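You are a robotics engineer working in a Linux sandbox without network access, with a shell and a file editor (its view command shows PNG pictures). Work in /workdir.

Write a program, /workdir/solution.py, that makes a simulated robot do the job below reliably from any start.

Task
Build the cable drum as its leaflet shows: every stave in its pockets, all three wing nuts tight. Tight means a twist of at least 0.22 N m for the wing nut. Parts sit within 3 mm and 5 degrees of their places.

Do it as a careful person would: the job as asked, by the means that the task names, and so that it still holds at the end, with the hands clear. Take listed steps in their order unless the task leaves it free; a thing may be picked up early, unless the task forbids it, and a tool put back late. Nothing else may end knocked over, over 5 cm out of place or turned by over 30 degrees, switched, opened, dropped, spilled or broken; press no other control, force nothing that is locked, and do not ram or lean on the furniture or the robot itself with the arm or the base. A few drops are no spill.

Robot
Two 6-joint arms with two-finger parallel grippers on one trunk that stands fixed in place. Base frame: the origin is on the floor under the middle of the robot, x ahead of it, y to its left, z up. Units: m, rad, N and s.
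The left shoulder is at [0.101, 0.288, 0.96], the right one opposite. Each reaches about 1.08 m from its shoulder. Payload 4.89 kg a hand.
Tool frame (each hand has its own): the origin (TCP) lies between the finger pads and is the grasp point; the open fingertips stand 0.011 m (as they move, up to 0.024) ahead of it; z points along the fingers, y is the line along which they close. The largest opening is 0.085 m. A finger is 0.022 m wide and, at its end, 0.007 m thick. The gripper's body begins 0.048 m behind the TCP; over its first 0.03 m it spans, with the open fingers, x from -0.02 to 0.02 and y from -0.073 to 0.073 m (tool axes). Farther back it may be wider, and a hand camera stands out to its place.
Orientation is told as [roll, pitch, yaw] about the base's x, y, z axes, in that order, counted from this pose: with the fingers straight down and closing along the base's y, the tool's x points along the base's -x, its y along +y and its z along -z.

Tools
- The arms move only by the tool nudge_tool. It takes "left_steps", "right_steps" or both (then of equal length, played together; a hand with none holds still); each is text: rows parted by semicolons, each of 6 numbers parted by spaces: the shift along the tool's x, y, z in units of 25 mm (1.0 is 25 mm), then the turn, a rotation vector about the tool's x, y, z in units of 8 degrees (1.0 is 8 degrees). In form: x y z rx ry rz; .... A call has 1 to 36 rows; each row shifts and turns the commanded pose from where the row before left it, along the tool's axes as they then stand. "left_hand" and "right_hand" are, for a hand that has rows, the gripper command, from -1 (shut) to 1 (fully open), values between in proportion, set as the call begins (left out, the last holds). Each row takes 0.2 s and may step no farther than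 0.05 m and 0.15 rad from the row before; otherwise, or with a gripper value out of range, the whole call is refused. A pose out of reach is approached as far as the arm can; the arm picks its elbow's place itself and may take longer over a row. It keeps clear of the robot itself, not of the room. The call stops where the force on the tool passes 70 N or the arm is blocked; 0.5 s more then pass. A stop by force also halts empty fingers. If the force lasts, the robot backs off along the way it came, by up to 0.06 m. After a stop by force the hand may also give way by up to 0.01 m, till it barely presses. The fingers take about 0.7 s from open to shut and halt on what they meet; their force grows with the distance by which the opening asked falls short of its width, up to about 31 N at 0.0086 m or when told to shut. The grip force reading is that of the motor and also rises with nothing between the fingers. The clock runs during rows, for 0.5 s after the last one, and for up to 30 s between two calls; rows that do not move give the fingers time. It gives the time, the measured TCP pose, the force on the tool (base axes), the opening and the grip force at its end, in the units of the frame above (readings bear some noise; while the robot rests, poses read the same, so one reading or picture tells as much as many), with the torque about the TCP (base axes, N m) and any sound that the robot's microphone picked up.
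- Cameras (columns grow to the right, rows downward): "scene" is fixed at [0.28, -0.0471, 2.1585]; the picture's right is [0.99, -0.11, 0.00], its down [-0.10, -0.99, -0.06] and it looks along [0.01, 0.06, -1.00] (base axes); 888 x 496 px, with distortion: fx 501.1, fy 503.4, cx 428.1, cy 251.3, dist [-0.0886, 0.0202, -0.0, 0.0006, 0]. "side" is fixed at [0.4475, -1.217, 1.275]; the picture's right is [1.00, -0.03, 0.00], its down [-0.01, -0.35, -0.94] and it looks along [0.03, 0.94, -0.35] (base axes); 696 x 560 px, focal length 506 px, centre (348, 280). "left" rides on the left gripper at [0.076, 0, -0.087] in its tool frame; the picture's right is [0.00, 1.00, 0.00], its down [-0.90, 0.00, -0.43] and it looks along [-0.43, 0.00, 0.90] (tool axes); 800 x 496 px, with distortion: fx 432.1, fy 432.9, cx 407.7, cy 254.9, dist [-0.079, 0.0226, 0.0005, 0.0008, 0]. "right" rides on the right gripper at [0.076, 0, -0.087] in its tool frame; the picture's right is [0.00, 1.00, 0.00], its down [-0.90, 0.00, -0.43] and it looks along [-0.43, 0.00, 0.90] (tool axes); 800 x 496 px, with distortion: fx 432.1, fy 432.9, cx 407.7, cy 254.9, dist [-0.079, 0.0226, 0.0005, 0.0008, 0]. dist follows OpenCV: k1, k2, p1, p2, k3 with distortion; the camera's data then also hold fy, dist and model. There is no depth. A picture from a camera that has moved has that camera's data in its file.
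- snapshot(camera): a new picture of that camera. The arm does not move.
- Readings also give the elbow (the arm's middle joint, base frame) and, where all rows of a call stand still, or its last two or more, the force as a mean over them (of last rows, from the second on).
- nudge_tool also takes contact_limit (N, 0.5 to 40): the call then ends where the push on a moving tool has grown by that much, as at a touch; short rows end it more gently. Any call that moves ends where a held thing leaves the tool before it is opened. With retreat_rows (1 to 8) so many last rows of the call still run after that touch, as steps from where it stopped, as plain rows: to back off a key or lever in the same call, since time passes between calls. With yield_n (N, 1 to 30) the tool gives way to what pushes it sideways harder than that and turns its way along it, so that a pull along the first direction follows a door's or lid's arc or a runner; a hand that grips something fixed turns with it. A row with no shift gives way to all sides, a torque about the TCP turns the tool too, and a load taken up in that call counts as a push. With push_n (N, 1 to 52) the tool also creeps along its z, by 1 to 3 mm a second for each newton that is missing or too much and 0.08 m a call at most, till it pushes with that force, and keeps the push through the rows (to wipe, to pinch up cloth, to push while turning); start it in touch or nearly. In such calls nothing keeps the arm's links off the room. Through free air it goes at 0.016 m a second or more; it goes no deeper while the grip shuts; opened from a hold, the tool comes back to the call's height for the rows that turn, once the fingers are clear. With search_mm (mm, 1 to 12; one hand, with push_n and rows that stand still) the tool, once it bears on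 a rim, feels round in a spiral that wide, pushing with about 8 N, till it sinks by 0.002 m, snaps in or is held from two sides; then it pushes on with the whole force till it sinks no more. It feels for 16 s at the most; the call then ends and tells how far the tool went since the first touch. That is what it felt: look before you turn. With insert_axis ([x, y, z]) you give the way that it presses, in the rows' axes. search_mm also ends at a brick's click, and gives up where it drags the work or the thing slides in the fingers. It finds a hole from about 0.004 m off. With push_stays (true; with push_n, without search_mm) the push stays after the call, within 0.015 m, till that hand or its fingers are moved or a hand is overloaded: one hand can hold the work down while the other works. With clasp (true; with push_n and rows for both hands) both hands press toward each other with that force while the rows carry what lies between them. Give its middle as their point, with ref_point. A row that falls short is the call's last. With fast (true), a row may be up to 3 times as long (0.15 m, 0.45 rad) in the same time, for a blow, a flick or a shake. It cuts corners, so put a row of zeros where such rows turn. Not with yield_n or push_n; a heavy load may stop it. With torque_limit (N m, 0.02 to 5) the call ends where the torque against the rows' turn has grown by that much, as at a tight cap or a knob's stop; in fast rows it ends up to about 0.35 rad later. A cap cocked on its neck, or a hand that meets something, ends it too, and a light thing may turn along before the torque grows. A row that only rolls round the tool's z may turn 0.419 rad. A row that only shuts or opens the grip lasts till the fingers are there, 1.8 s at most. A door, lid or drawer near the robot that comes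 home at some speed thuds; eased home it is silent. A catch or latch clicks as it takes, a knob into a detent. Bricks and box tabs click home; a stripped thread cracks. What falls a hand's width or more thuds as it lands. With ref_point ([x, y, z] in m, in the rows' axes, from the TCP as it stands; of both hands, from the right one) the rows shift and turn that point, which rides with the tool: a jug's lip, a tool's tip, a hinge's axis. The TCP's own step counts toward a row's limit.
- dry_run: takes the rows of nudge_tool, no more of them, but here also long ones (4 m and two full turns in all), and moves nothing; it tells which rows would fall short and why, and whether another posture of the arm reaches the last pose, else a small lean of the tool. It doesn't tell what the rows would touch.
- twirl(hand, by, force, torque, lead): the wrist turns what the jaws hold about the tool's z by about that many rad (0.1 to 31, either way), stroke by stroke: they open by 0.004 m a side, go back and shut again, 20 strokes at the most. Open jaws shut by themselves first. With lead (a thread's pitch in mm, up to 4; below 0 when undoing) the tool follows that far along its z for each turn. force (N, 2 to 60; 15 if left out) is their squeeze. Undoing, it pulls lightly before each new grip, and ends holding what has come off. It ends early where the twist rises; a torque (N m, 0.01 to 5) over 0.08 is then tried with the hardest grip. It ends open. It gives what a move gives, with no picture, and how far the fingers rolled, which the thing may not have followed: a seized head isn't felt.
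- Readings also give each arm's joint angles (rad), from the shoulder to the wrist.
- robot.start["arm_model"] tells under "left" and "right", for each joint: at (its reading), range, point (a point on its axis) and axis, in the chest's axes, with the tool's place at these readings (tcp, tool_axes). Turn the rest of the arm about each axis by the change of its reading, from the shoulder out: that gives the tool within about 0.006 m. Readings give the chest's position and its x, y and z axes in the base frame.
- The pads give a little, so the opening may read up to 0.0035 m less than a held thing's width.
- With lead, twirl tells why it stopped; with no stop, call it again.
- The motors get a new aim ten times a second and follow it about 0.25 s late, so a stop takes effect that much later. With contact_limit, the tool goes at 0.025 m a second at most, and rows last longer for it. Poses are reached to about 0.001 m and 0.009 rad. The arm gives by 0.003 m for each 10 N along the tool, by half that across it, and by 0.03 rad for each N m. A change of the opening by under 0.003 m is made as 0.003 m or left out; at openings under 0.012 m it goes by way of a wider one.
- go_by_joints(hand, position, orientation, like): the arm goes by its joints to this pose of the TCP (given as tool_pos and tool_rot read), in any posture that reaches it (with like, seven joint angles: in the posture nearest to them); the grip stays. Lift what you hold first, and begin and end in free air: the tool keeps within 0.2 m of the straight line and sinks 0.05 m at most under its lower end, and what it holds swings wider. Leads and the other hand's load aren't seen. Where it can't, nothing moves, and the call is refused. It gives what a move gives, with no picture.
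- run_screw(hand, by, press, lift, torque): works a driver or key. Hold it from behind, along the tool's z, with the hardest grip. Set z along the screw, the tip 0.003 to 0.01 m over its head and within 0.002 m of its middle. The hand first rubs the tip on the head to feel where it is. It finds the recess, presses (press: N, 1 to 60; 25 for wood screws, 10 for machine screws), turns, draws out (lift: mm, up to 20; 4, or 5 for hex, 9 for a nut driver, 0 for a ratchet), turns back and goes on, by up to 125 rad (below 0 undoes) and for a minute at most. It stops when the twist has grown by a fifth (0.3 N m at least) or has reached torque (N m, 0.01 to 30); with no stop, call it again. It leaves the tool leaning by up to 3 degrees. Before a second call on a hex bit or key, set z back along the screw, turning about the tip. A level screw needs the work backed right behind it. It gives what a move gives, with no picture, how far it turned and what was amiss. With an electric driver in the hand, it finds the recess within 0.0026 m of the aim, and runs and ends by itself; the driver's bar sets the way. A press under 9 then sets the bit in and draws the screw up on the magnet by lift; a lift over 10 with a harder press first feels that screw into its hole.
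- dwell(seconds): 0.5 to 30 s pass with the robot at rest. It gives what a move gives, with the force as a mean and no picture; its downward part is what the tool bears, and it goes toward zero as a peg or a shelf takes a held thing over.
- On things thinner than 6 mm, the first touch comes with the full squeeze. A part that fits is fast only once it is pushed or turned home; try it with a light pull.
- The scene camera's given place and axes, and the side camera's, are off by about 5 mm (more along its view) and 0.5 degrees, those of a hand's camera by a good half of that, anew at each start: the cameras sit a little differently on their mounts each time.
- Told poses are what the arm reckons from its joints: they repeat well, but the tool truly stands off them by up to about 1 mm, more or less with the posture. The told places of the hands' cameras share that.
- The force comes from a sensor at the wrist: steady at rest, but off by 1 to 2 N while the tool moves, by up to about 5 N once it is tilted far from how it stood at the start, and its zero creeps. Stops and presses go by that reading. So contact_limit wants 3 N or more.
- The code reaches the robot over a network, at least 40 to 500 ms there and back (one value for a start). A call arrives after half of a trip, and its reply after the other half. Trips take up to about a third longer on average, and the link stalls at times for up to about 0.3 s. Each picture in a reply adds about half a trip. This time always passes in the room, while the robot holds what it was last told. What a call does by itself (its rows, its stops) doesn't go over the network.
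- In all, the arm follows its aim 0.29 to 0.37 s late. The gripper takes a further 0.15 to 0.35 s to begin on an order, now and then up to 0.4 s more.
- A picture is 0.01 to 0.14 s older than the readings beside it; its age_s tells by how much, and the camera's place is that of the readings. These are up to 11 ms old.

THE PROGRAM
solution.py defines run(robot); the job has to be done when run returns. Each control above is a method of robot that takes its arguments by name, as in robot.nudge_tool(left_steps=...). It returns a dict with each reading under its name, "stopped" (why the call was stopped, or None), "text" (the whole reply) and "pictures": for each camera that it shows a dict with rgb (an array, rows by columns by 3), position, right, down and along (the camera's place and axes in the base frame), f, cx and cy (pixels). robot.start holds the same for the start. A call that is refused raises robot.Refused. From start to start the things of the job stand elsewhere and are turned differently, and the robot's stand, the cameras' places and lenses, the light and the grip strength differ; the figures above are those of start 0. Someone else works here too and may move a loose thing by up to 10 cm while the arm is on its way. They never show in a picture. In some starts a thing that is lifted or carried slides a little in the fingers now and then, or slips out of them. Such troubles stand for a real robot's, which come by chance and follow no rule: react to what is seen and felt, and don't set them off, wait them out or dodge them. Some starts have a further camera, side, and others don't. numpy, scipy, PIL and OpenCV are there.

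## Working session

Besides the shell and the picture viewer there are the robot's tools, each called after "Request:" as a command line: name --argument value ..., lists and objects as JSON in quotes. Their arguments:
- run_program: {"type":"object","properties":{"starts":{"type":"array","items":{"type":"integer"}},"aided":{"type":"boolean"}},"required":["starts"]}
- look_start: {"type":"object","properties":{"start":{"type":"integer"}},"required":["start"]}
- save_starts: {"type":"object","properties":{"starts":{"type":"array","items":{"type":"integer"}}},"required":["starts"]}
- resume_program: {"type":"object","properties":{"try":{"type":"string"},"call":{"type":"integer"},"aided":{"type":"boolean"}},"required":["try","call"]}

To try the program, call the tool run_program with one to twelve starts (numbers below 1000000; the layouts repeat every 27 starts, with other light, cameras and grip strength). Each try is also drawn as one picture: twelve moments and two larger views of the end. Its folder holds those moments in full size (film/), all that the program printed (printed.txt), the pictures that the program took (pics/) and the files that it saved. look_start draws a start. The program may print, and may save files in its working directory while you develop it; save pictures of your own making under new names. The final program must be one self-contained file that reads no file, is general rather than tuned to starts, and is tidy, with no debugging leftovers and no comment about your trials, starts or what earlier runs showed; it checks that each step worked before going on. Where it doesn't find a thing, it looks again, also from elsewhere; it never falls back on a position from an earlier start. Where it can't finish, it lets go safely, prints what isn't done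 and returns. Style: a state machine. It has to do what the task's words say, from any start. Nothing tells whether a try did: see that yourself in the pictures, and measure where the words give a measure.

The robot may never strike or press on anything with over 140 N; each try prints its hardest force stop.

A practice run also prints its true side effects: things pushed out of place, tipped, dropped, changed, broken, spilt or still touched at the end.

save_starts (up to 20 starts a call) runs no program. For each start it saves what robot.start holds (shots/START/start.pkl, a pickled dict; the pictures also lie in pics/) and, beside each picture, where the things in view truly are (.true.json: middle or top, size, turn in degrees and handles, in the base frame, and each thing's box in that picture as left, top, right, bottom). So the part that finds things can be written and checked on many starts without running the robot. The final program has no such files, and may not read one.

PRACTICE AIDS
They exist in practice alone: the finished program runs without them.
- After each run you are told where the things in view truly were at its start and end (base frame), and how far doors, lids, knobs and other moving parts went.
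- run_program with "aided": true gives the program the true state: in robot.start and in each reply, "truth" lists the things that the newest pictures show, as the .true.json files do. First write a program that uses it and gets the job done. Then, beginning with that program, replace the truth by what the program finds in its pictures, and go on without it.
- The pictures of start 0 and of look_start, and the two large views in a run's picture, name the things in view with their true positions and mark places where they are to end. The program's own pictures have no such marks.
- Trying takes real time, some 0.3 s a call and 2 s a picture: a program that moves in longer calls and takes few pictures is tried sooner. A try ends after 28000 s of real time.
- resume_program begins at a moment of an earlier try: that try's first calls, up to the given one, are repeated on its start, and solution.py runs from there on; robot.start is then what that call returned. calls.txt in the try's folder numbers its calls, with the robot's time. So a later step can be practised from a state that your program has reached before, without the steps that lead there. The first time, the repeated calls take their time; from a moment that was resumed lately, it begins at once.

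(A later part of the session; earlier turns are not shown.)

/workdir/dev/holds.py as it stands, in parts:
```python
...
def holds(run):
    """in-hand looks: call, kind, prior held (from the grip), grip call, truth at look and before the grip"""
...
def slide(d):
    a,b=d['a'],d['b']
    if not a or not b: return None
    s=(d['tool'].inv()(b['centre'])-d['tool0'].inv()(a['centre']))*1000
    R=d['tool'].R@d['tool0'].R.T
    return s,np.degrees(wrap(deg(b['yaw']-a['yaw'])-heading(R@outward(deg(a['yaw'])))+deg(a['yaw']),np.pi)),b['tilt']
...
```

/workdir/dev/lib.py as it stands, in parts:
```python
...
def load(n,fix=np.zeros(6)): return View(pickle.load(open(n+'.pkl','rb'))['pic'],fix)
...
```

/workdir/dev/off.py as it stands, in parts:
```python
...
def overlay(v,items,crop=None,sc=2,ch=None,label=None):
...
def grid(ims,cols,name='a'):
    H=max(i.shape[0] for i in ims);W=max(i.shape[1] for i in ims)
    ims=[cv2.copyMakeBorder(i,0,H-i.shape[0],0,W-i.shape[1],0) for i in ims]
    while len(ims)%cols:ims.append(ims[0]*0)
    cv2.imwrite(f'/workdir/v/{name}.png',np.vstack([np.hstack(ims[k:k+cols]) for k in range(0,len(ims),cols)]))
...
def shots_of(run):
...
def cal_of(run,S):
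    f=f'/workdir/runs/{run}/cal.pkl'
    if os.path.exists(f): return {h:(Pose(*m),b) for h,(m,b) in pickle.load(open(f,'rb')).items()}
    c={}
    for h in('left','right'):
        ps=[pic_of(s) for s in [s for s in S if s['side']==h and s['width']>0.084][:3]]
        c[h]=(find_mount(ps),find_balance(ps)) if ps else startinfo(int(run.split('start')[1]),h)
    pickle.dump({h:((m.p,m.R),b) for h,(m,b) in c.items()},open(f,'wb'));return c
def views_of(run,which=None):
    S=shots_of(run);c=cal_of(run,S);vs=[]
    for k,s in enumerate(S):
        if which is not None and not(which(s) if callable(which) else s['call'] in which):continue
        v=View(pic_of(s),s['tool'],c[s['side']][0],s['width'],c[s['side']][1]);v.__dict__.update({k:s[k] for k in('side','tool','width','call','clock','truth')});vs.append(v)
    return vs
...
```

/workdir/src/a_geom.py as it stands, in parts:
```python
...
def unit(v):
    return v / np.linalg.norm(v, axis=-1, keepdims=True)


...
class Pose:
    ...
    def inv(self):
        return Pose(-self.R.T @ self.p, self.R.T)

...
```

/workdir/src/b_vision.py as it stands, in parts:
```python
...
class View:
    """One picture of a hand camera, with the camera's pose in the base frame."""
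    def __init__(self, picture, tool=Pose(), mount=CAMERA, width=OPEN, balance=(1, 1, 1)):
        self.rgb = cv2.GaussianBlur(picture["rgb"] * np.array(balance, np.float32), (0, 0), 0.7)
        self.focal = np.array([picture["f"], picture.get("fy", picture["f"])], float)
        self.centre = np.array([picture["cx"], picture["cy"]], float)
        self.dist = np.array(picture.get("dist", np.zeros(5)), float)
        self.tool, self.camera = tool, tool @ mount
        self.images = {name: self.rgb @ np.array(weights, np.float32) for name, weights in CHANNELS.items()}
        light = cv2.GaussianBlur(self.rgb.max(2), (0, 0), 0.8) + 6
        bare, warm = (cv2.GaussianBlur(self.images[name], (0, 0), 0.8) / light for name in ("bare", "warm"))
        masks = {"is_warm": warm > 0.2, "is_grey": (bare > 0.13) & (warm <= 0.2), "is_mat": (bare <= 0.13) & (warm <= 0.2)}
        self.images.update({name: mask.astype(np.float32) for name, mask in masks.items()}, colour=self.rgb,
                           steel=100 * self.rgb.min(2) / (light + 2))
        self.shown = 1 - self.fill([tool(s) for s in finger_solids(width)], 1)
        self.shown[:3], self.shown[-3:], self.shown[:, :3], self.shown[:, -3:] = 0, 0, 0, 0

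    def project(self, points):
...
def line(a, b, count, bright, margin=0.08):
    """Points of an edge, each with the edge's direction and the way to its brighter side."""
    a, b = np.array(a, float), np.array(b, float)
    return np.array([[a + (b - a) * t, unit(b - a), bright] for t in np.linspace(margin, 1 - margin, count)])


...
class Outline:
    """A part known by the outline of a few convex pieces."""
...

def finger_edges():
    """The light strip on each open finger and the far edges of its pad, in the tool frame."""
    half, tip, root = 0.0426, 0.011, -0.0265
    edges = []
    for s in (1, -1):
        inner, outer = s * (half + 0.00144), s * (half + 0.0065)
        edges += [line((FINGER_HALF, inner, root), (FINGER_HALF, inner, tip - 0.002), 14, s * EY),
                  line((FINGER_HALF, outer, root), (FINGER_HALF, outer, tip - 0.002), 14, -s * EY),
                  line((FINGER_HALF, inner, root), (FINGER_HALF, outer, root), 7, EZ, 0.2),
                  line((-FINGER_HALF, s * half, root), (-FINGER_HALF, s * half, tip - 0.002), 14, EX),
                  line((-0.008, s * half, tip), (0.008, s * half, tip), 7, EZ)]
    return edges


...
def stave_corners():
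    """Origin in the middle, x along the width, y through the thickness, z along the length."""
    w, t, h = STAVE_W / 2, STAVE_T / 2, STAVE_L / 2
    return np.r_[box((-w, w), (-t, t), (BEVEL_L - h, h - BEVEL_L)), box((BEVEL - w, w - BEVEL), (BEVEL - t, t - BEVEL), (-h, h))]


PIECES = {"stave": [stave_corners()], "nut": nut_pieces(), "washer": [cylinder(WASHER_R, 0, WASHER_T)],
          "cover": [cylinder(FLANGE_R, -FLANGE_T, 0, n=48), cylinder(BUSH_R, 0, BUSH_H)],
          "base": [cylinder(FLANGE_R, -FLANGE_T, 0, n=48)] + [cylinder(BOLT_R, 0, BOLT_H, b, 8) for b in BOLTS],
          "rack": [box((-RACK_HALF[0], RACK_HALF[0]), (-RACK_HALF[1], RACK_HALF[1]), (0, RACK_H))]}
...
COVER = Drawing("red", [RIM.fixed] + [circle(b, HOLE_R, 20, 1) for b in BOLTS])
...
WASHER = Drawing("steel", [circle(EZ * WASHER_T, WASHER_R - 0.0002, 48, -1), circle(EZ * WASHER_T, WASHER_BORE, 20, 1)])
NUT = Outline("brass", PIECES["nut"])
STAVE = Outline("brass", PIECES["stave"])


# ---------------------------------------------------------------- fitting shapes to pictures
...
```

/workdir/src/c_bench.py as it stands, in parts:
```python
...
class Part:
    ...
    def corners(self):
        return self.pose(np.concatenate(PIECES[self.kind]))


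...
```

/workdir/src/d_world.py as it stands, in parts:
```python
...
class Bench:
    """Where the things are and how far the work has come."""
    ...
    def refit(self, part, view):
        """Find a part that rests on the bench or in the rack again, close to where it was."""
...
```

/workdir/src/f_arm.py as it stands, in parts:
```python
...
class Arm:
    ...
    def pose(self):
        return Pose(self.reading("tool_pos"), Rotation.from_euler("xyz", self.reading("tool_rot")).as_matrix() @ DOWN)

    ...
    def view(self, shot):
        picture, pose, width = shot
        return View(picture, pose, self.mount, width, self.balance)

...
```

View /workdir/v/a.png

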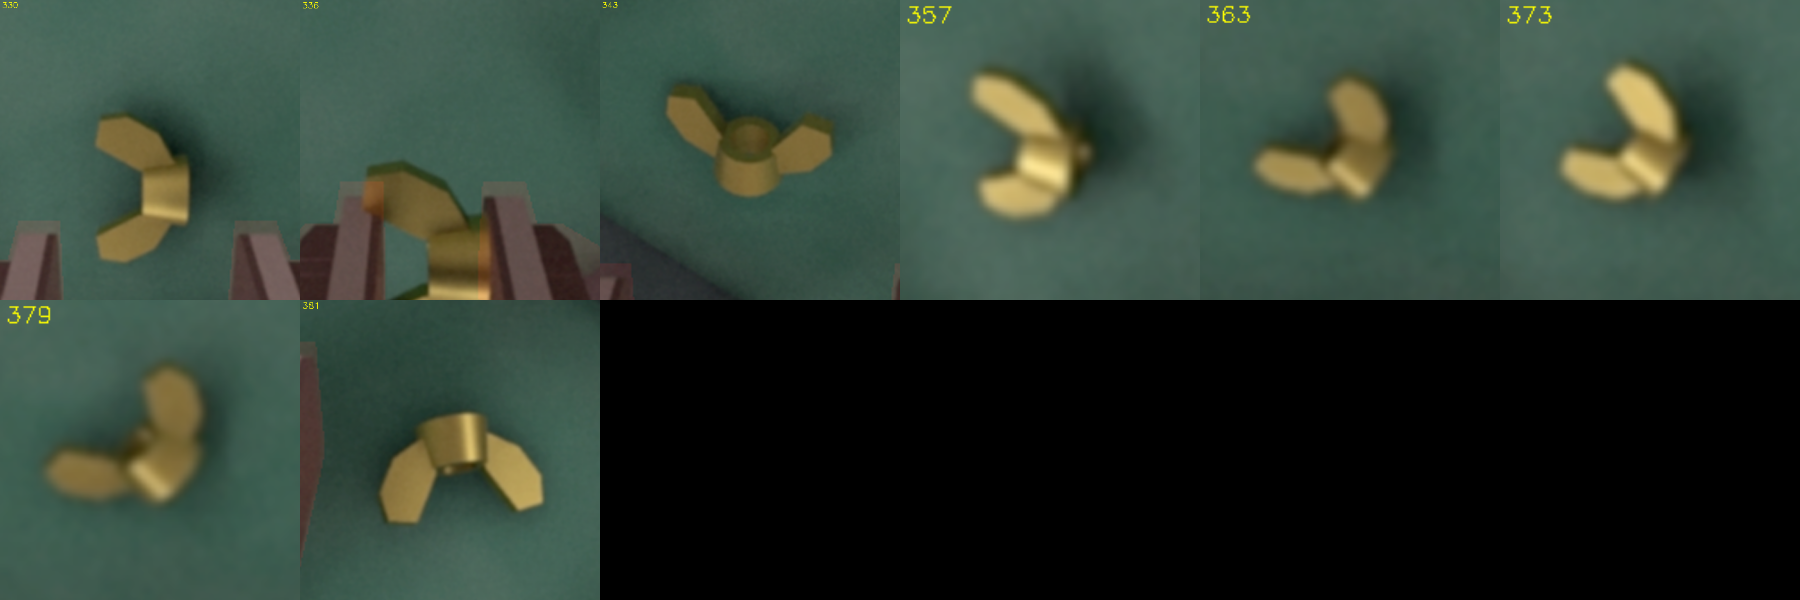

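```bash
cd /workdir; cp -r src src_012; python3 - <<'E'
s=open('src/b_vision.py').read()
s=s.replace('''        masks = {"is_warm": warm > 0.2, "is_grey": (bare > 0.13) & (warm <= 0.2), "is_mat": (bare <= 0.13) & (warm <= 0.2)}
''','''        amber = cv2.GaussianBlur(self.rgb[..., 0] - 2 * self.rgb[..., 2], (0, 0), 0.8) > 1
        masks = {"is_warm": warm > 0.2, "is_grey": (bare > 0.13) & (warm <= 0.2), "is_mat": (bare <= 0.13) & (warm <= 0.2),
                 "is_amber": amber & (warm > 0.2)}
''')
s=s.replace('''def finger_edges():''','''class Block:
    """A convex part known by all the edges that face the camera."""

    def __init__(self, corners):
        hull = ConvexHull(corners)
        self.channel = "colour"
        self.creases = [(*corners[np.intersect1d(hull.simplices[i], hull.simplices[j])], hull.equations[[i, j]])
                        for i, near in enumerate(hull.neighbors) for j in near
                        if i < j and hull.equations[i, :3] @ hull.equations[j, :3] < 0.999]

    def edges(self, view, pose):
        eye, found = pose.inv()(view.camera.p), [np.zeros((0, 3, 3))]
        for a, b, planes in self.creases:
            count = int(min(12, np.linalg.norm(np.subtract(*view.project(pose([a, b])))) / 4))
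            if count > 2 and (planes @ np.r_[eye, 1] > 0.001).any():
                found.append(line(a, b, count, unit(np.cross(b - a, a - eye))))
        return np.concatenate(found)


def finger_edges():''')
s=s.replace('''STAVE = Outline("brass", PIECES["stave"])
''','''STAVE = Outline("brass", PIECES["stave"])
STAVE_CLOSE = Block(stave_corners())
''')
open('src/b_vision.py','w').write(s)
E
cat > /tmp/hl.py <<'E'
exec(open('/workdir/dev/holds.py').read().split("if __name__")[0])
H=[]
for run in '010_start1 010_start2 010_start6 010_start9 012_start3 012_start4 012_start5 012_start7 012_start8 012_start10 012_start11 012_start12'.split():
    hs=holds(run);V={v.call:v for v in views_of(run,[d['call'] for d in hs]+[d['refit'] for d in hs])}
    S={s['call']:s for s in shots_of(run)};cal=cal_of(run,None)
    for d in hs:
        if d['call'] not in V: continue
        b=Bench();p=Part(d['kind'],d['rest']);b.loose=[p]
        try: rest=b.refit(p,V[d['refit']])
        except Trouble: continue
        held=d['tool0'].inv()@rest;held.p[1]=d['held0'].p[1]
        if d['width']>0.01 and not(d['kind']=='nut' and d['width']<0.03): held.p[1]=0
        s=S[d['call']];m,bal=cal[d['side']];r=slide(d)
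        H.append(dict(run=run,call=d['call'],kind=d['kind'],held=(held.p,held.R),tool=(s['tool'].p,s['tool'].R),mount=(m.p,m.R),bal=bal,width=s['width'],file=s['file'],pic={k:v for k,v in s['pic'].items() if k!='rgb'},slide=r if r and np.abs(r[0]).max()<20 else None))
pickle.dump(H,open('/workdir/runs/holds.pkl','wb'));print(len(H))
E
python3 /tmp/hl.py
cat > /tmp/hv.py <<'E'
exec(open('/workdir/dev/off.py').read())
H=pickle.load(open('/workdir/runs/holds.pkl','rb'))
def hview(d):
    pic=dict(d['pic']);pic['rgb']=cv2.imread(d['file'])[:,:,::-1]
    return View(pic,Pose(*d['tool']),Pose(*d['mount']),d['width'],d['bal'])
E
cat > /tmp/a.py <<'E'
exec(open('/tmp/hv.py').read())
ims=[]
for run,c in (('012_start4',54),('012_start4',159),('012_start12',352),('010_start1',127),('012_start11',196),('012_start11',426),('012_start10',231),('012_start7',60)):
    d=[d for d in H if d['run']==run and d['call']==c][0];v=hview(d)
    shape={'stave':STAVE_CLOSE,'cover':COVER,'nut':NUT,'washer':WASHER}[d['kind']]
    im=overlay(v,[(shape,v.tool@Pose(*d['held']))],crop=(280,140,540,470) if d['kind']!='cover' else None,sc=1.8 if d['kind']!='cover' else 0.6,label=f'{run} {c}');ims.append(im)
grid(ims,4)
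E
python3 /tmp/a.py
```

```text
171
```

View /workdir/v/a.png

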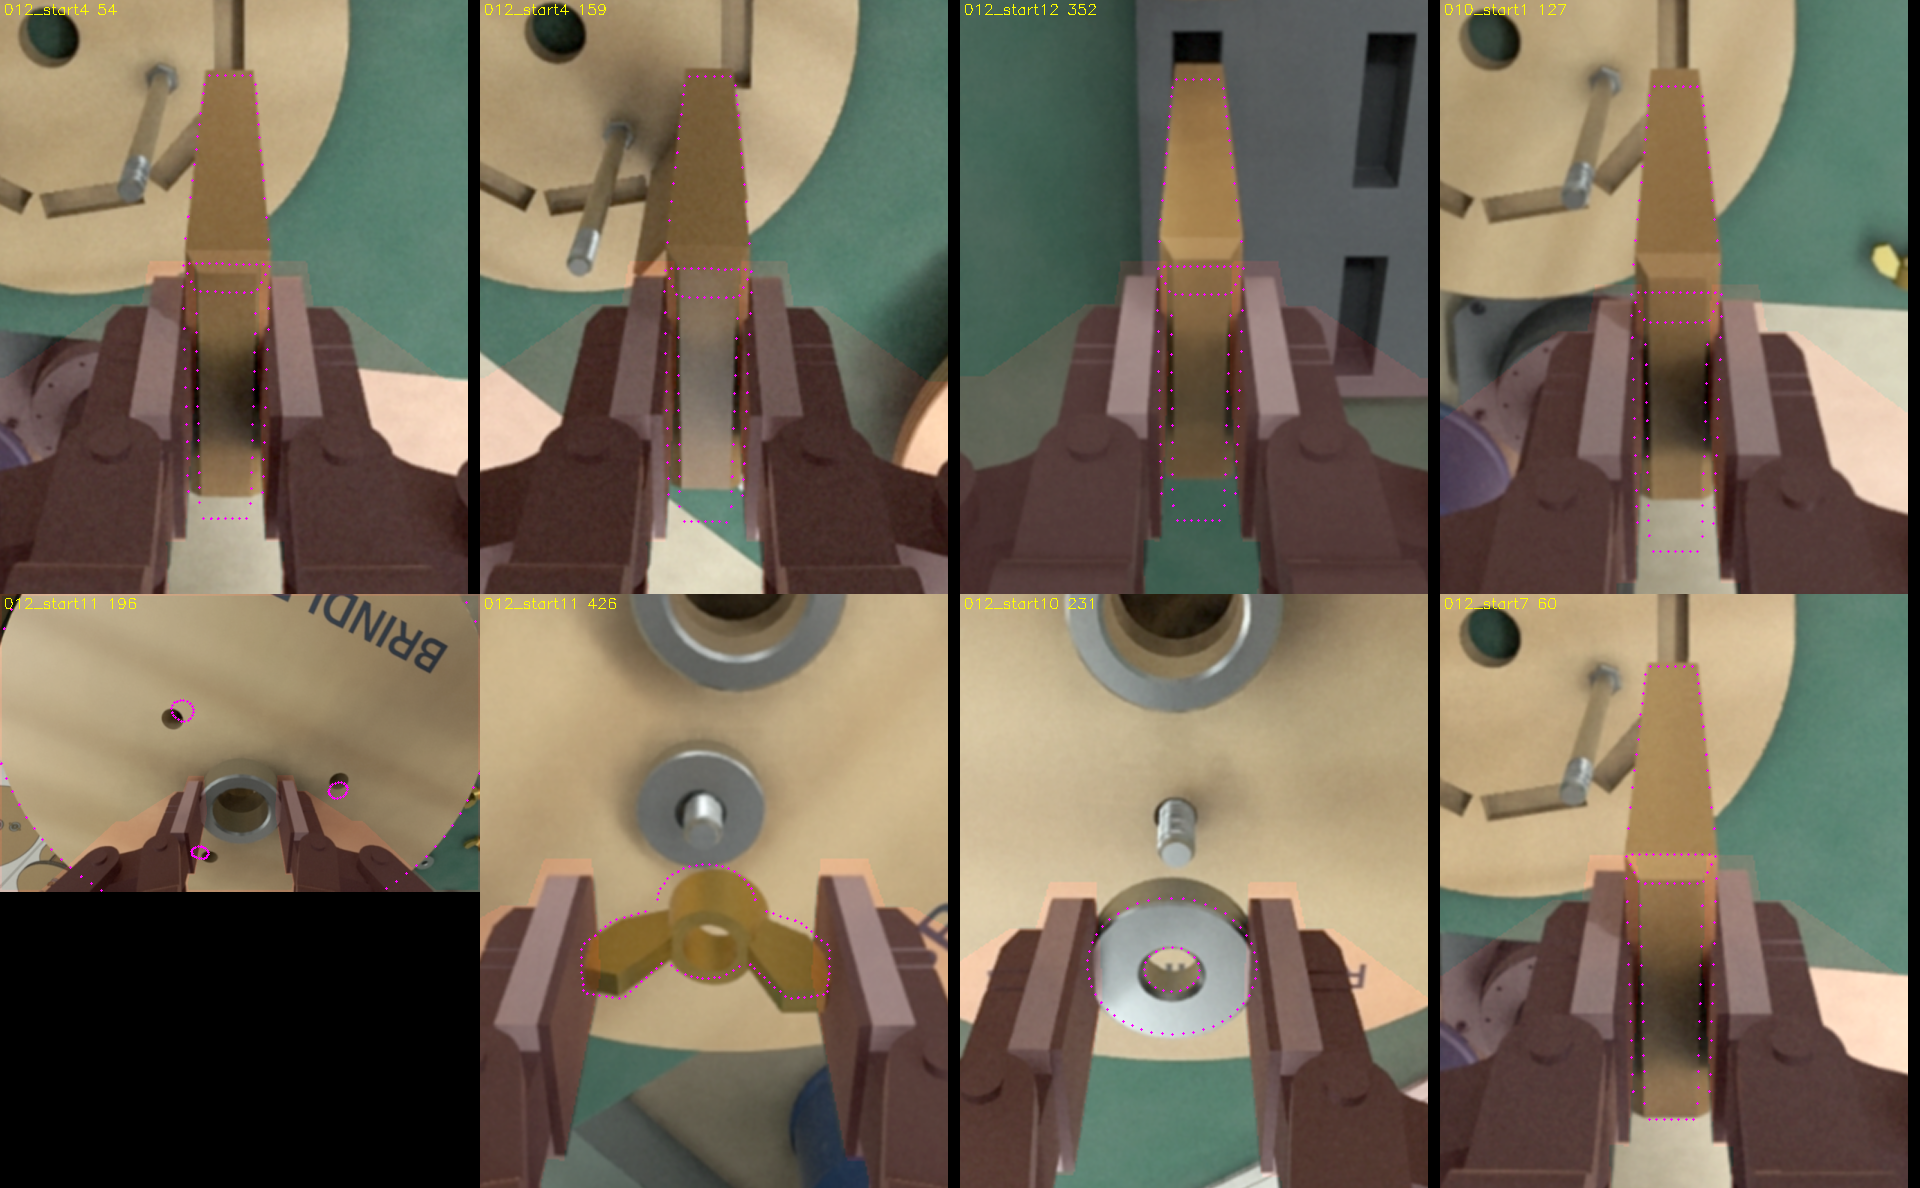

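```bash
cd /workdir; wc -l src/*.py dev/*.py; cat src/a_geom.py src/b_vision.py
```

```text
   221 src/a_geom.py
   316 src/b_vision.py
   178 src/c_bench.py
   150 src/d_world.py
   183 src/e_plan.py
   158 src/f_arm.py
   382 src/g_job.py
     8 dev/around.py
    73 dev/base.py
     7 dev/build.py
    18 dev/calls.py
     2 dev/cfg.py
    29 dev/e7.py
    35 dev/e8.py
    10 dev/e9.py
    68 dev/fake.py
    82 dev/harness.py
    43 dev/holds.py
   158 dev/lib.py
    14 dev/mont.py
    70 dev/off.py
    28 dev/vis0.py
    43 dev/vis1.py
  2276 total
"""Build the cable drum: base flange, nine staves, top flange, three washers, three wing nuts."""
import copy
import functools
from collections import namedtuple
from enum import Enum, auto

import cv2
import numpy as np
from scipy.spatial import ConvexHull
from scipy.spatial.transform import Rotation

deg = np.radians
ORIGIN = np.zeros(3)
EX, EY, EZ = np.eye(3)
LEVEL = EX + EY


class Trouble(Exception):
    """A step went wrong; the message says how."""


# ---------------------------------------------------------------- the kit (m)
FLANGE_R, FLANGE_T, AXLE_R = 0.125, 0.015, 0.0128
POCKET_R, POCKET_L, POCKET_W, POCKET_D = 0.0753, 0.047, 0.0129, 0.008
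BOLT_CIRCLE, BOLT_R, TIP_R, BOLT_H, HOLE_R, PITCH = 0.0503, 0.004, 0.003, 0.117, 0.0049, 0.00125
BUSH_R, BUSH_BORE, BUSH_H = 0.020, 0.013, 0.016
STAVE_W, STAVE_T, STAVE_L, BEVEL, BEVEL_L = 0.046, 0.012, 0.100, 0.002, 0.004
RACK_STEP, RACK_HALF, RACK_H, RACK_FLOOR = (0.072, 0.055), (0.105, 0.071), 0.021, 0.006
WASHER_R, WASHER_T, WASHER_BORE = 0.014, 0.008, 0.0045
NUT_SPAN, NUT_R, NUT_H, NUT_WIDEST = 0.038, 0.008, 0.021, 0.0145
COVER_H = STAVE_L - 2 * POCKET_D + FLANGE_T     # top face of the top flange over that of the base
BOLT_OUT = BOLT_H - COVER_H                     # how far the bolts stand out of the top flange


# ---------------------------------------------------------------- poses
def rot(v):
    return Rotation.from_rotvec(v).as_matrix()


def rx(a):
    return rot(EX * a)


def ry(a):
    return rot(EY * a)


def rz(a):
    return rot(EZ * a)


def wrap(a, period=2 * np.pi):
    return (a + period / 2) % period - period / 2


def unit(v):
    return v / np.linalg.norm(v, axis=-1, keepdims=True)


def heading(v):
    return np.arctan2(v[1], v[0])


def outward(a):
    return np.array([np.cos(a), np.sin(a), 0.0])


def angles(n):
    return np.arange(n) * 2 * np.pi / n


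def ring(n):
    return np.array([outward(a) for a in angles(n)])


def apart(a, b):
    """Distance over the ground."""
    return np.linalg.norm(np.asarray(a)[..., :2] - np.asarray(b)[..., :2], axis=-1)


def swing(a, b):
    """Rotation vector of the shortest turn from direction a to direction b."""
    axis = np.cross(a, b)
    s = np.linalg.norm(axis)
    return np.zeros(3) if s < 1e-9 else axis / s * np.arctan2(s, a @ b)


def box(xs, ys, zs):
    return np.array([[x, y, z] for x in xs for y in ys for z in zs], float)


def cylinder(radius, low, high, centre=ORIGIN, n=24):
    return np.r_[ring(n) * radius + EZ * low, ring(n) * radius + EZ * high] + centre


class Pose:
    def __init__(self, p=(0, 0, 0), R=None):
        self.p = np.array(p, float)
        self.R = np.eye(3) if R is None else R

    def __matmul__(self, other):
        return Pose(self.p + self.R @ other.p, self.R @ other.R)

    def __call__(self, points):
        return np.asarray(points, float) @ self.R.T + self.p

    def inv(self):
        return Pose(-self.R.T @ self.p, self.R.T)

    def moved(self, shift):
        return Pose(self.p + shift, self.R)

    def at_height(self, z):
        return Pose([self.p[0], self.p[1], z], self.R)

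    def raised(self, by):
        return self.moved(EZ * by)

    def spun(self, angle):
        return Pose(self.p, self.R @ rz(angle))

    def nudged(self, twist):
        return self @ Pose(twist[:3], rot(twist[3:]))

    def angle_to(self, other):
        return Rotation.from_matrix(self.R.T @ other.R).magnitude()

    @property
    def yaw(self):
        return heading(self.R[:, 0])

    @property
    def lean(self):
        """Angle of the z axis to the vertical, whichever way it points."""
        return np.arccos(min(1.0, abs(self.R[2, 2])))


# A flange's pose: the middle of its top face, with x toward a bolt or a bolt hole.
BOLTS = ring(3) * BOLT_CIRCLE
POCKETS = [Pose(outward(a) * POCKET_R + EZ * (STAVE_L / 2 - POCKET_D), rz(a + np.pi / 2)) for a in angles(9) + deg(20)]
SLOTS = [Pose([i * RACK_STEP[0], j * RACK_STEP[1], RACK_FLOOR + STAVE_L / 2]) for j in (-1, 0, 1) for i in (-1, 0, 1)]


# ---------------------------------------------------------------- the robot
DOWN = np.diag([-1.0, 1.0, -1.0])
MIRROR = {"right": np.eye(3), "left": np.diag([1.0, -1.0, 1.0])}
ARM_BASE = np.array([0.06, -0.42, 0.96])        # of the right arm; the left one mirrors it
SIDE, WRIST, HAND = 0.134, 0.100, 0.242
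STRETCH, ROLL_LIMIT = 0.808, 2.95
OPEN, FINGER_HALF = 0.085, 0.011
CAMERA = Pose([0.076, 0, -0.087], ry(-np.arctan2(0.4306, 0.9025)) @ rz(np.pi / 2))


def facing(yaw=0.0, tilt=0.0):
    """Fingers down, then tilted toward the heading yaw; the camera rides on the side away from it."""
    return rz(yaw) @ ry(-tilt) @ DOWN


def fingertip(width):
    """How far the fingertips stand ahead of the TCP at this opening."""
    return np.sqrt(0.05715 ** 2 - (width / 2 - 0.0056) ** 2) - 0.0322


def finger_solids(width):
    """Pads, fingers and links as convex solids in the tool frame."""
    half, tip = width / 2, fingertip(width)
    solids = []
    for s in (1, -1):
        solids += [box((-FINGER_HALF, FINGER_HALF), (s * half, s * (half + 0.0068)), (tip - 0.038, tip)),
                   np.r_[box((-0.008, 0.008), (s * (half + 0.005), s * (half + 0.012)), (tip - 0.009,)),
                         box((-0.014, 0.014), (s * (half + 0.003), s * (half + 0.022)), (tip - 0.052, tip - 0.036))],
                   np.r_[box((-0.02, 0.02), (s * (half + 0.002), s * (half + 0.022)), (tip - 0.055, tip - 0.043)),
                         box((-0.014, 0.014), (s * 0.03, s * (0.052 + half / 2)), (-0.065,))]]
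    return solids


BODY = [box((-0.02, 0.02), (-0.073, 0.073), (-0.078, -0.048)), box((-0.055, 0.045), (-0.045, 0.045), (-0.16, -0.078)),
        CAMERA(box((-0.024, 0.024), (-0.024, 0.024), (-0.03, 0.003))), box((-0.05, 0.05), (-0.05, 0.05), (-0.3, -0.16))]

Posture = namedtuple("Posture", "stretch pitch bend roll wrists")


def posture(side, pose):
    """Elbow-up inverse kinematics, as far as planning needs it."""
    flip = MIRROR[side]
    R = flip @ pose.R @ flip
    outer = flip @ pose.p - HAND * R[:, 2]
    w = outer - ARM_BASE
    pan = heading(w) - np.arcsin(min(1.0, SIDE / np.hypot(w[0], w[1])))
    ahead, across = outward(pan), outward(pan + np.pi / 2)
    bend = np.arccos(np.clip(R[:, 2] @ across, -1, 1))
    dip = np.arctan2(-R[:, 2] @ ahead, -R[2, 2])
    link = ahead * np.cos(dip) - EZ * np.sin(dip)
    inner = outer - WRIST * link
    stretch = np.hypot((inner - ARM_BASE) @ ahead, inner[2] - ARM_BASE[2])
    roll = np.arctan2(R[:, 1] @ link, -R[:, 0] @ link) * flip[1, 1]
    return Posture(stretch, dip, bend, roll, np.array([outer, inner, inner - SIDE * across]) @ flip)


def reachable(side, pose):
    q = posture(side, pose)
    return 0.3 < q.stretch < STRETCH and abs(q.roll) < ROLL_LIMIT and 0.45 < q.bend < 2.7 and -1.2 < q.pitch < 0.9


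def drawn_in(side, pose):
    """The pose, drawn toward the arm's base as far as its reach demands."""
    inward = unit((MIRROR[side] @ ARM_BASE - pose.p) * LEVEL)
    for _ in range(5):
        excess = posture(side, pose).stretch - STRETCH
        if excess < 0:
            break
        pose = pose.moved(inward * (excess + 0.001))
    return pose


def distance_from(side, points):
    return apart(points, MIRROR[side] @ ARM_BASE)


def sides_by_distance(point):
    return sorted(MIRROR, key=lambda side: distance_from(side, point))


# ---------------------------------------------------------------- pictures
MAT = np.array([0.63, 1.0, 0.83])               # colour of the bench mat once a camera's cast is taken out
CHANNELS = {"red": (1, 0, 0),                   # wood against the mat and against holes
            "bare": (1, -MAT[0], 0),            # anything but the mat
            "warm": (0.5, 0.5, -(1 + MAT[0]) / (2 * MAT[2])),       # wood and brass against the mat
            "brass": (0.3, 0.3, -1)}            # brass and staves against the flanges


class View:
    """One picture of a hand camera, with the camera's pose in the base frame."""

    def __init__(self, picture, tool=Pose(), mount=CAMERA, width=OPEN, balance=(1, 1, 1)):
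        self.rgb = cv2.GaussianBlur(picture["rgb"] * np.array(balance, np.float32), (0, 0), 0.7)
        self.focal = np.array([picture["f"], picture.get("fy", picture["f"])], float)
        self.centre = np.array([picture["cx"], picture["cy"]], float)
        self.dist = np.array(picture.get("dist", np.zeros(5)), float)
        self.tool, self.camera = tool, tool @ mount
        self.images = {name: self.rgb @ np.array(weights, np.float32) for name, weights in CHANNELS.items()}
        light = cv2.GaussianBlur(self.rgb.max(2), (0, 0), 0.8) + 6
        bare, warm = (cv2.GaussianBlur(self.images[name], (0, 0), 0.8) / light for name in ("bare", "warm"))
        amber = cv2.GaussianBlur(self.rgb[..., 0] - 2 * self.rgb[..., 2], (0, 0), 0.8) > 1
        masks = {"is_warm": warm > 0.2, "is_grey": (bare > 0.13) & (warm <= 0.2), "is_mat": (bare <= 0.13) & (warm <= 0.2),
                 "is_amber": amber & (warm > 0.2)}
        self.images.update({name: mask.astype(np.float32) for name, mask in masks.items()}, colour=self.rgb,
                           steel=100 * self.rgb.min(2) / (light + 2))
        self.shown = 1 - self.fill([tool(s) for s in finger_solids(width)], 1)
        self.shown[:3], self.shown[-3:], self.shown[:, :3], self.shown[:, -3:] = 0, 0, 0, 0

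    def project(self, points):
        q = (np.asarray(points) - self.camera.p) @ self.camera.R
        depth = np.maximum(q[..., 2], 1e-3)
        x, y = np.clip(q[..., 0] / depth, -3, 3), np.clip(q[..., 1] / depth, -3, 3)
        r = x * x + y * y
        k1, k2, p1, p2, k3 = self.dist
        gain = 1 + r * (k1 + r * (k2 + r * k3))
        return np.stack([x * gain + 2 * p1 * x * y + p2 * (r + 2 * x * x),
                         y * gain + p1 * (r + 2 * y * y) + 2 * p2 * x * y], -1) * self.focal + self.centre

    @staticmethod
    def sample(image, pixels):
        grid = np.asarray(pixels, np.float32)
        flat = grid.reshape(-1, grid.shape[-2], 2)
        values = cv2.remap(image, flat[..., 0], flat[..., 1], cv2.INTER_LINEAR, borderValue=0)
        return values.reshape(grid.shape[:-1] + image.shape[2:])

    def fill(self, solids, grow):
        """Mask of convex solids, given by their corners in the base frame."""
        mask = np.zeros(self.rgb.shape[:2], np.uint8)
        for corners in solids:
            hull = cv2.convexHull(np.round(self.project(corners) * 8).astype(np.int32))
            cv2.fillConvexPoly(mask, hull, 1, shift=3)
        return cv2.dilate(mask, np.ones((2 * grow + 1,) * 2, np.uint8)).astype(np.float32)

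    def behind(self, solids, grow=2):
        """The same view without what these solids hide."""
        view = copy.copy(self)
        view.shown = self.shown * (1 - self.fill(solids, grow))
        return view


def gather(views, points, *names):
    """The mean of each named image at these points over the views that show them, and how many views do."""
    sums = np.zeros((len(names) + 1,) + np.shape(points)[:-1], np.float32)
    for view in views:
        pixels = view.project(points)
        shown = view.sample(view.shown, pixels) > 0.99
        sums += np.array([view.sample(view.images[name], pixels) for name in names] + [shown]) * shown
    return (*(sums[:-1] / np.maximum(sums[-1], 1)), sums[-1])


def share(views, points, name):
    """The mean of an image over the points of each set, as far as they are shown."""
    values, count = gather(views, points, name)
    return (values * count).sum(-1) / np.maximum(count.sum(-1), 1)


# ---------------------------------------------------------------- shapes
def line(a, b, count, bright, margin=0.08):
    """Points of an edge, each with the edge's direction and the way to its brighter side."""
    a, b = np.array(a, float), np.array(b, float)
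    return np.array([[a + (b - a) * t, unit(b - a), bright] for t in np.linspace(margin, 1 - margin, count)])


def circle(centre, radius, count, bright):
    return np.array([[centre + e * radius, np.cross(EZ, e), bright * e] for e in ring(count)])


def rectangle(pose, half_x, half_y, counts, bright):
    edges = []
    for s in (1, -1):
        edges.append(line(pose((-half_x, s * half_y, 0)), pose((half_x, s * half_y, 0)), counts[0], s * bright * pose.R[:, 1]))
        edges.append(line(pose((s * half_x, -half_y, 0)), pose((s * half_x, half_y, 0)), counts[1], s * bright * pose.R[:, 0], 0.25))
    return np.concatenate(edges)


class Drawing:
    """A part known by fixed edges, which show in one channel."""

    def __init__(self, channel, edges):
        self.channel, self.fixed = channel, np.concatenate(edges)

    def edges(self, view, pose):
        return self.fixed


class Outline:
    """A part known by the outline of a few convex pieces."""

    def __init__(self, channel, pieces):
        self.channel, self.pieces = channel, pieces

    def edges(self, view, pose):
        eye = pose.inv()(view.camera.p)
        flats = [view.project(pose(p)).astype(np.float32) for p in self.pieces]
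        orders = [cv2.convexHull(f, returnPoints=False).ravel() for f in flats]
        found = []
        for k, (piece, flat, order) in enumerate(zip(self.pieces, flats, orders)):
            others = [f[o] for j, (f, o) in enumerate(zip(flats, orders)) if j != k]
            for i, j in zip(order, np.roll(order, -1)):
                count = int(min(16, np.ceil(np.linalg.norm(flat[j] - flat[i]) / 4 - 0.3)))
                if count < 1:
                    continue
                along = unit(piece[j] - piece[i])
                inward = unit(np.cross(along, piece[i] - eye))
                inward *= np.sign(inward @ (piece.mean(0) - piece[i]))
                for t in (np.arange(count) + 0.5) / count:
                    pixel = tuple(map(float, flat[i] + (flat[j] - flat[i]) * t))
                    if all(cv2.pointPolygonTest(o, pixel, True) < -2 for o in others):
                        found.append([piece[i] + (piece[j] - piece[i]) * t, along, inward])
        return np.array(found).reshape(-1, 3, 3)


class Block:
    """A convex part known by all the edges that face the camera."""

    def __init__(self, corners):
        hull = ConvexHull(corners)
        self.channel = "colour"
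        self.creases = [(*corners[np.intersect1d(hull.simplices[i], hull.simplices[j])], hull.equations[[i, j]])
                        for i, near in enumerate(hull.neighbors) for j in near
                        if i < j and hull.equations[i, :3] @ hull.equations[j, :3] < 0.999]

    def edges(self, view, pose):
        eye, found = pose.inv()(view.camera.p), [np.zeros((0, 3, 3))]
        for a, b, planes in self.creases:
            count = int(min(12, np.linalg.norm(np.subtract(*view.project(pose([a, b])))) / 4))
            if count > 2 and (planes @ np.r_[eye, 1] > 0.001).any():
                found.append(line(a, b, count, unit(np.cross(b - a, a - eye))))
        return np.concatenate(found)


def finger_edges():
    """The light strip on each open finger and the far edges of its pad, in the tool frame."""
    half, tip, root = 0.0426, 0.011, -0.0265
    edges = []
    for s in (1, -1):
        inner, outer = s * (half + 0.00144), s * (half + 0.0065)
        edges += [line((FINGER_HALF, inner, root), (FINGER_HALF, inner, tip - 0.002), 14, s * EY),
                  line((FINGER_HALF, outer, root), (FINGER_HALF, outer, tip - 0.002), 14, -s * EY),
                  line((FINGER_HALF, inner, root), (FINGER_HALF, outer, root), 7, EZ, 0.2),
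                  line((-FINGER_HALF, s * half, root), (-FINGER_HALF, s * half, tip - 0.002), 14, EX),
                  line((-0.008, s * half, tip), (0.008, s * half, tip), 7, EZ)]
    return edges


def nut_pieces():
    """Origin in the middle of the base, z up the bore, x along the wings."""
    wing = np.array([[7.1, 3.0], [14.9, 7.4], [19.0, 14.3], [18.1, 20.1], [12.2, 21.2], [5.2, 10.0]]) / 1000
    hub = np.r_[ring(16) * 0.0086, ring(16) * 0.0072 + EZ * 0.0102]
    return [hub] + [np.array([[s * u, v, h] for u, h in wing for v in (-0.0022, 0.0022)]) for s in (1, -1)]


def stave_corners():
    """Origin in the middle, x along the width, y through the thickness, z along the length."""
    w, t, h = STAVE_W / 2, STAVE_T / 2, STAVE_L / 2
    return np.r_[box((-w, w), (-t, t), (BEVEL_L - h, h - BEVEL_L)), box((BEVEL - w, w - BEVEL), (BEVEL - t, t - BEVEL), (-h, h))]


PIECES = {"stave": [stave_corners()], "nut": nut_pieces(), "washer": [cylinder(WASHER_R, 0, WASHER_T)],
          "cover": [cylinder(FLANGE_R, -FLANGE_T, 0, n=48), cylinder(BUSH_R, 0, BUSH_H)],
          "base": [cylinder(FLANGE_R, -FLANGE_T, 0, n=48)] + [cylinder(BOLT_R, 0, BOLT_H, b, 8) for b in BOLTS],
          "rack": [box((-RACK_HALF[0], RACK_HALF[0]), (-RACK_HALF[1], RACK_HALF[1]), (0, RACK_H))]}

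FINGERS = Drawing("colour", finger_edges())
RIM = Drawing("red", [circle(ORIGIN, FLANGE_R, 90, -1)])
POCKET_RING = Drawing("red", [rectangle(p.at_height(0), POCKET_L / 2, POCKET_W / 2, (8, 3), 1) for p in POCKETS])
BASE = Drawing("red", [RIM.fixed, POCKET_RING.fixed, circle(ORIGIN, AXLE_R, 20, 1)])
COVER = Drawing("red", [RIM.fixed] + [circle(b, HOLE_R, 20, 1) for b in BOLTS])
BOLT_END = Outline("steel", [np.r_[cylinder(BOLT_R, 0, BOLT_OUT - 0.003), ring(24) * TIP_R + EZ * BOLT_OUT]])
BOLT_ENDS = Outline("steel", [BOLT_END.pieces[0] + b + EZ * COVER_H for b in BOLTS])
RACK = Outline("bare", PIECES["rack"])
RACKED = Drawing("red", [rectangle(s.raised(STAVE_L / 2), (STAVE_W - BEVEL) / 2, (STAVE_T - BEVEL) / 2, (6, 2), -1) for s in SLOTS]
                 + [rectangle(s.at_height(RACK_H), POCKET_L / 2, POCKET_W / 2, (6, 2), 1) for s in SLOTS])
WASHER = Drawing("steel", [circle(EZ * WASHER_T, WASHER_R - 0.0002, 48, -1), circle(EZ * WASHER_T, WASHER_BORE, 20, 1)])
NUT = Outline("brass", PIECES["nut"])
STAVE = Outline("brass", PIECES["stave"])
STAVE_CLOSE = Block(stave_corners())


# ---------------------------------------------------------------- fitting shapes to pictures
def seek(view, shape, pose, reach):
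    """Look across each of the shape's edges for the strongest step in the picture."""
    edges = shape.edges(view, pose)
    if len(edges):
        edges = edges[view.sample(view.shown, view.project(pose(edges[:, 0]))) > 0.99]
    if not len(edges):
        return np.zeros((0, 3)), np.zeros((0, 2)), np.zeros((0, 2)), 0
    pixels = view.project(pose(edges[:, 0]))
    along = unit(view.project(pose(edges[:, 0] + 1e-4 * edges[:, 1])) - pixels)
    normal = along[:, ::-1] * (1, -1)
    side = ((view.project(pose(edges[:, 0] + 1e-4 * edges[:, 2])) - pixels) * normal).sum(1)
    normal[side < 0] *= -1
    steps = np.arange(-reach - 1.5, reach + 1.6, 0.5)
    lines = pixels[:, None] + steps[None, :, None] * normal[:, None]
    profile = np.mean([view.sample(view.images[shape.channel], lines + k * along[:, None]) for k in (-1.2, 0, 1.2)], axis=0)
    slope = profile[:, 2:] - profile[:, :-2]
    if slope.ndim == 3:
        slope = np.linalg.norm(slope, axis=2)
    rows, peak = np.arange(len(slope)), slope[:, 1:-1].argmax(1) + 1
    before, top, after = slope[rows, peak - 1], slope[rows, peak], slope[rows, peak + 1]
    offset = steps[peak + 1] + 0.25 * (before - after) / np.minimum(before - 2 * top + after, -1e-6)
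    good = (top > 2.5) & (top >= before) & (top >= after)
    return edges[good, 0], (pixels + normal * offset[:, None])[good], normal[good], len(edges)


Fit = namedtuple("Fit", "pose support count")
ON_PLANE = np.array([0.004, 0.004, 0, 0, 0, 0.05])


def fit(views, shape, pose, slack, reaches=(6, 3, 2), frame=None):
    """Move the shape onto the edges seen. slack: how far it may shift and turn along the frame's axes (0: not)."""
    slack = np.array(slack, float)
    free = np.eye(6)[slack > 0] * slack[slack > 0, None]
    x = np.zeros(len(free))
    frame = frame or pose
    within = frame.inv() @ pose

    def placed(x):
        return frame.nudged(x @ free) @ within

    def misses(x):
        now = placed(x)
        return np.concatenate([((v.project(now(p)) - q) * n).sum(1) for v, (p, q, n, _) in zip(views, seen)])

    for reach in reaches:
        seen = [seek(v, shape, placed(x), reach) for v in views]
        for scale in (reach / 2, reach / 3, reach / 4, reach / 4):
            r = misses(x)
            J = np.array([(misses(x + 1e-3 * e) - r) * 1e3 for e in np.eye(len(x))]).T
            weight = 0.5 / (1 + (r / scale) ** 2)
            x = x - np.linalg.solve(J.T @ (J * weight[:, None]) + np.eye(len(x)), J.T @ (r * weight) + x)
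    count = int((np.abs(misses(x)) < 0.9).sum())
    return Fit(placed(x), count / max(1, sum(s[3] for s in seen)), count)


def in_colour(shape):
    """The same shape, sought by any step in colour: sharper, but only for a close start."""
    shape = copy.copy(shape)
    shape.channel = "colour"
    return shape


def track(views, shape, pose, slack, frame=None):
    """A fit from a start that is a few pixels off at the most."""
    rough = fit(views, shape, pose, slack, (5, 3), frame)
    return fit(views, in_colour(shape), rough.pose, np.array(slack) / 2, (2,), rough.pose @ pose.inv() @ (frame or pose))


def best_guess(views, shape, guesses, step, limit=25):
    """The pose under which the two sides of the shape's edges differ most."""
    frames = np.array([np.r_[g.R.T, [g.p]] for g in guesses])
    score = np.zeros(len(guesses))
    for view in views:
        edges = shape.edges(view, guesses[len(guesses) // 2])
        if len(edges):
            sides = [view.project(np.c_[edges[:, 0] + s * edges[:, 2], np.ones(len(edges))] @ frames) for s in (step, -step)]
            bright, dark = (view.sample(view.images[shape.channel], pixels) for pixels in sides)
            contrast = np.linalg.norm(bright - dark, axis=2) if bright.ndim == 3 else bright - dark
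            shown = np.minimum(*(view.sample(view.shown, pixels) for pixels in sides)) > 0.99
            score += (np.clip(contrast, -limit / 4, limit) * shown).sum(1)
    return guesses[score.argmax()]


def around(pose, *spans, frame=None):
    """Poses on a grid about this one; a span is (axis of the frame, 0 to 5; reach; step)."""
    frame = frame or pose
    within = frame.inv() @ pose
    twists = np.zeros((1, 6))
    for axis, reach, step in spans:
        count = round(reach / step)
        twists = (twists[:, None] + np.outer(np.arange(-count, count + 1) * step, np.eye(6)[axis])).reshape(-1, 6)
    turns = Rotation.from_rotvec(twists[:, 3:]).as_matrix()
    return [frame @ Pose(t[:3], R) @ within for t, R in zip(twists, turns)]


def find_mount(pictures):
    """Where the camera truly sits on its hand, from the open fingers in its pictures."""
    views = [View(p) for p in pictures]
    for view in views:
        view.shown = np.ones_like(view.shown)
        view.images["light"] = 60 * np.log(view.rgb.min(2) + 10)
    strips = Drawing("light", [FINGERS.fixed[FINGERS.fixed[:, 0, 0] == FINGER_HALF]])
    shifts = around(Pose(), (0, 0.009, 0.0006), (1, 0.009, 0.0006), (2, 0.009, 0.0015))
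    slack = [0.005] * 3 + [0.004] * 3
    rough = fit(views, FINGERS, best_guess(views, strips, shifts, 0.0008), slack, (4, 2)).pose
    found = max((fit(views, FINGERS, pose, slack, (3, 2, 2)) for pose in around(rough, (2, 0.009, 0.0015))), key=lambda f: f.count)
    return found.pose.inv() @ CAMERA if found.support > 0.8 else None


def find_balance(pictures):
    """Gains that give the bench mat its true colour in this camera's pictures."""
    rgb = np.concatenate([cv2.blur(v.rgb, (7, 7))[v.shown > 0] for v in map(View, pictures)])
    mat = rgb[(rgb[:, 0] < 0.75 * rgb[:, 1]) & (rgb[:, 2] < 1.05 * rgb[:, 1]) & (rgb[:, 1] > 25)]
    return MAT / np.median(mat / mat[:, 1:2], axis=0) if len(mat) > 20000 else None
```

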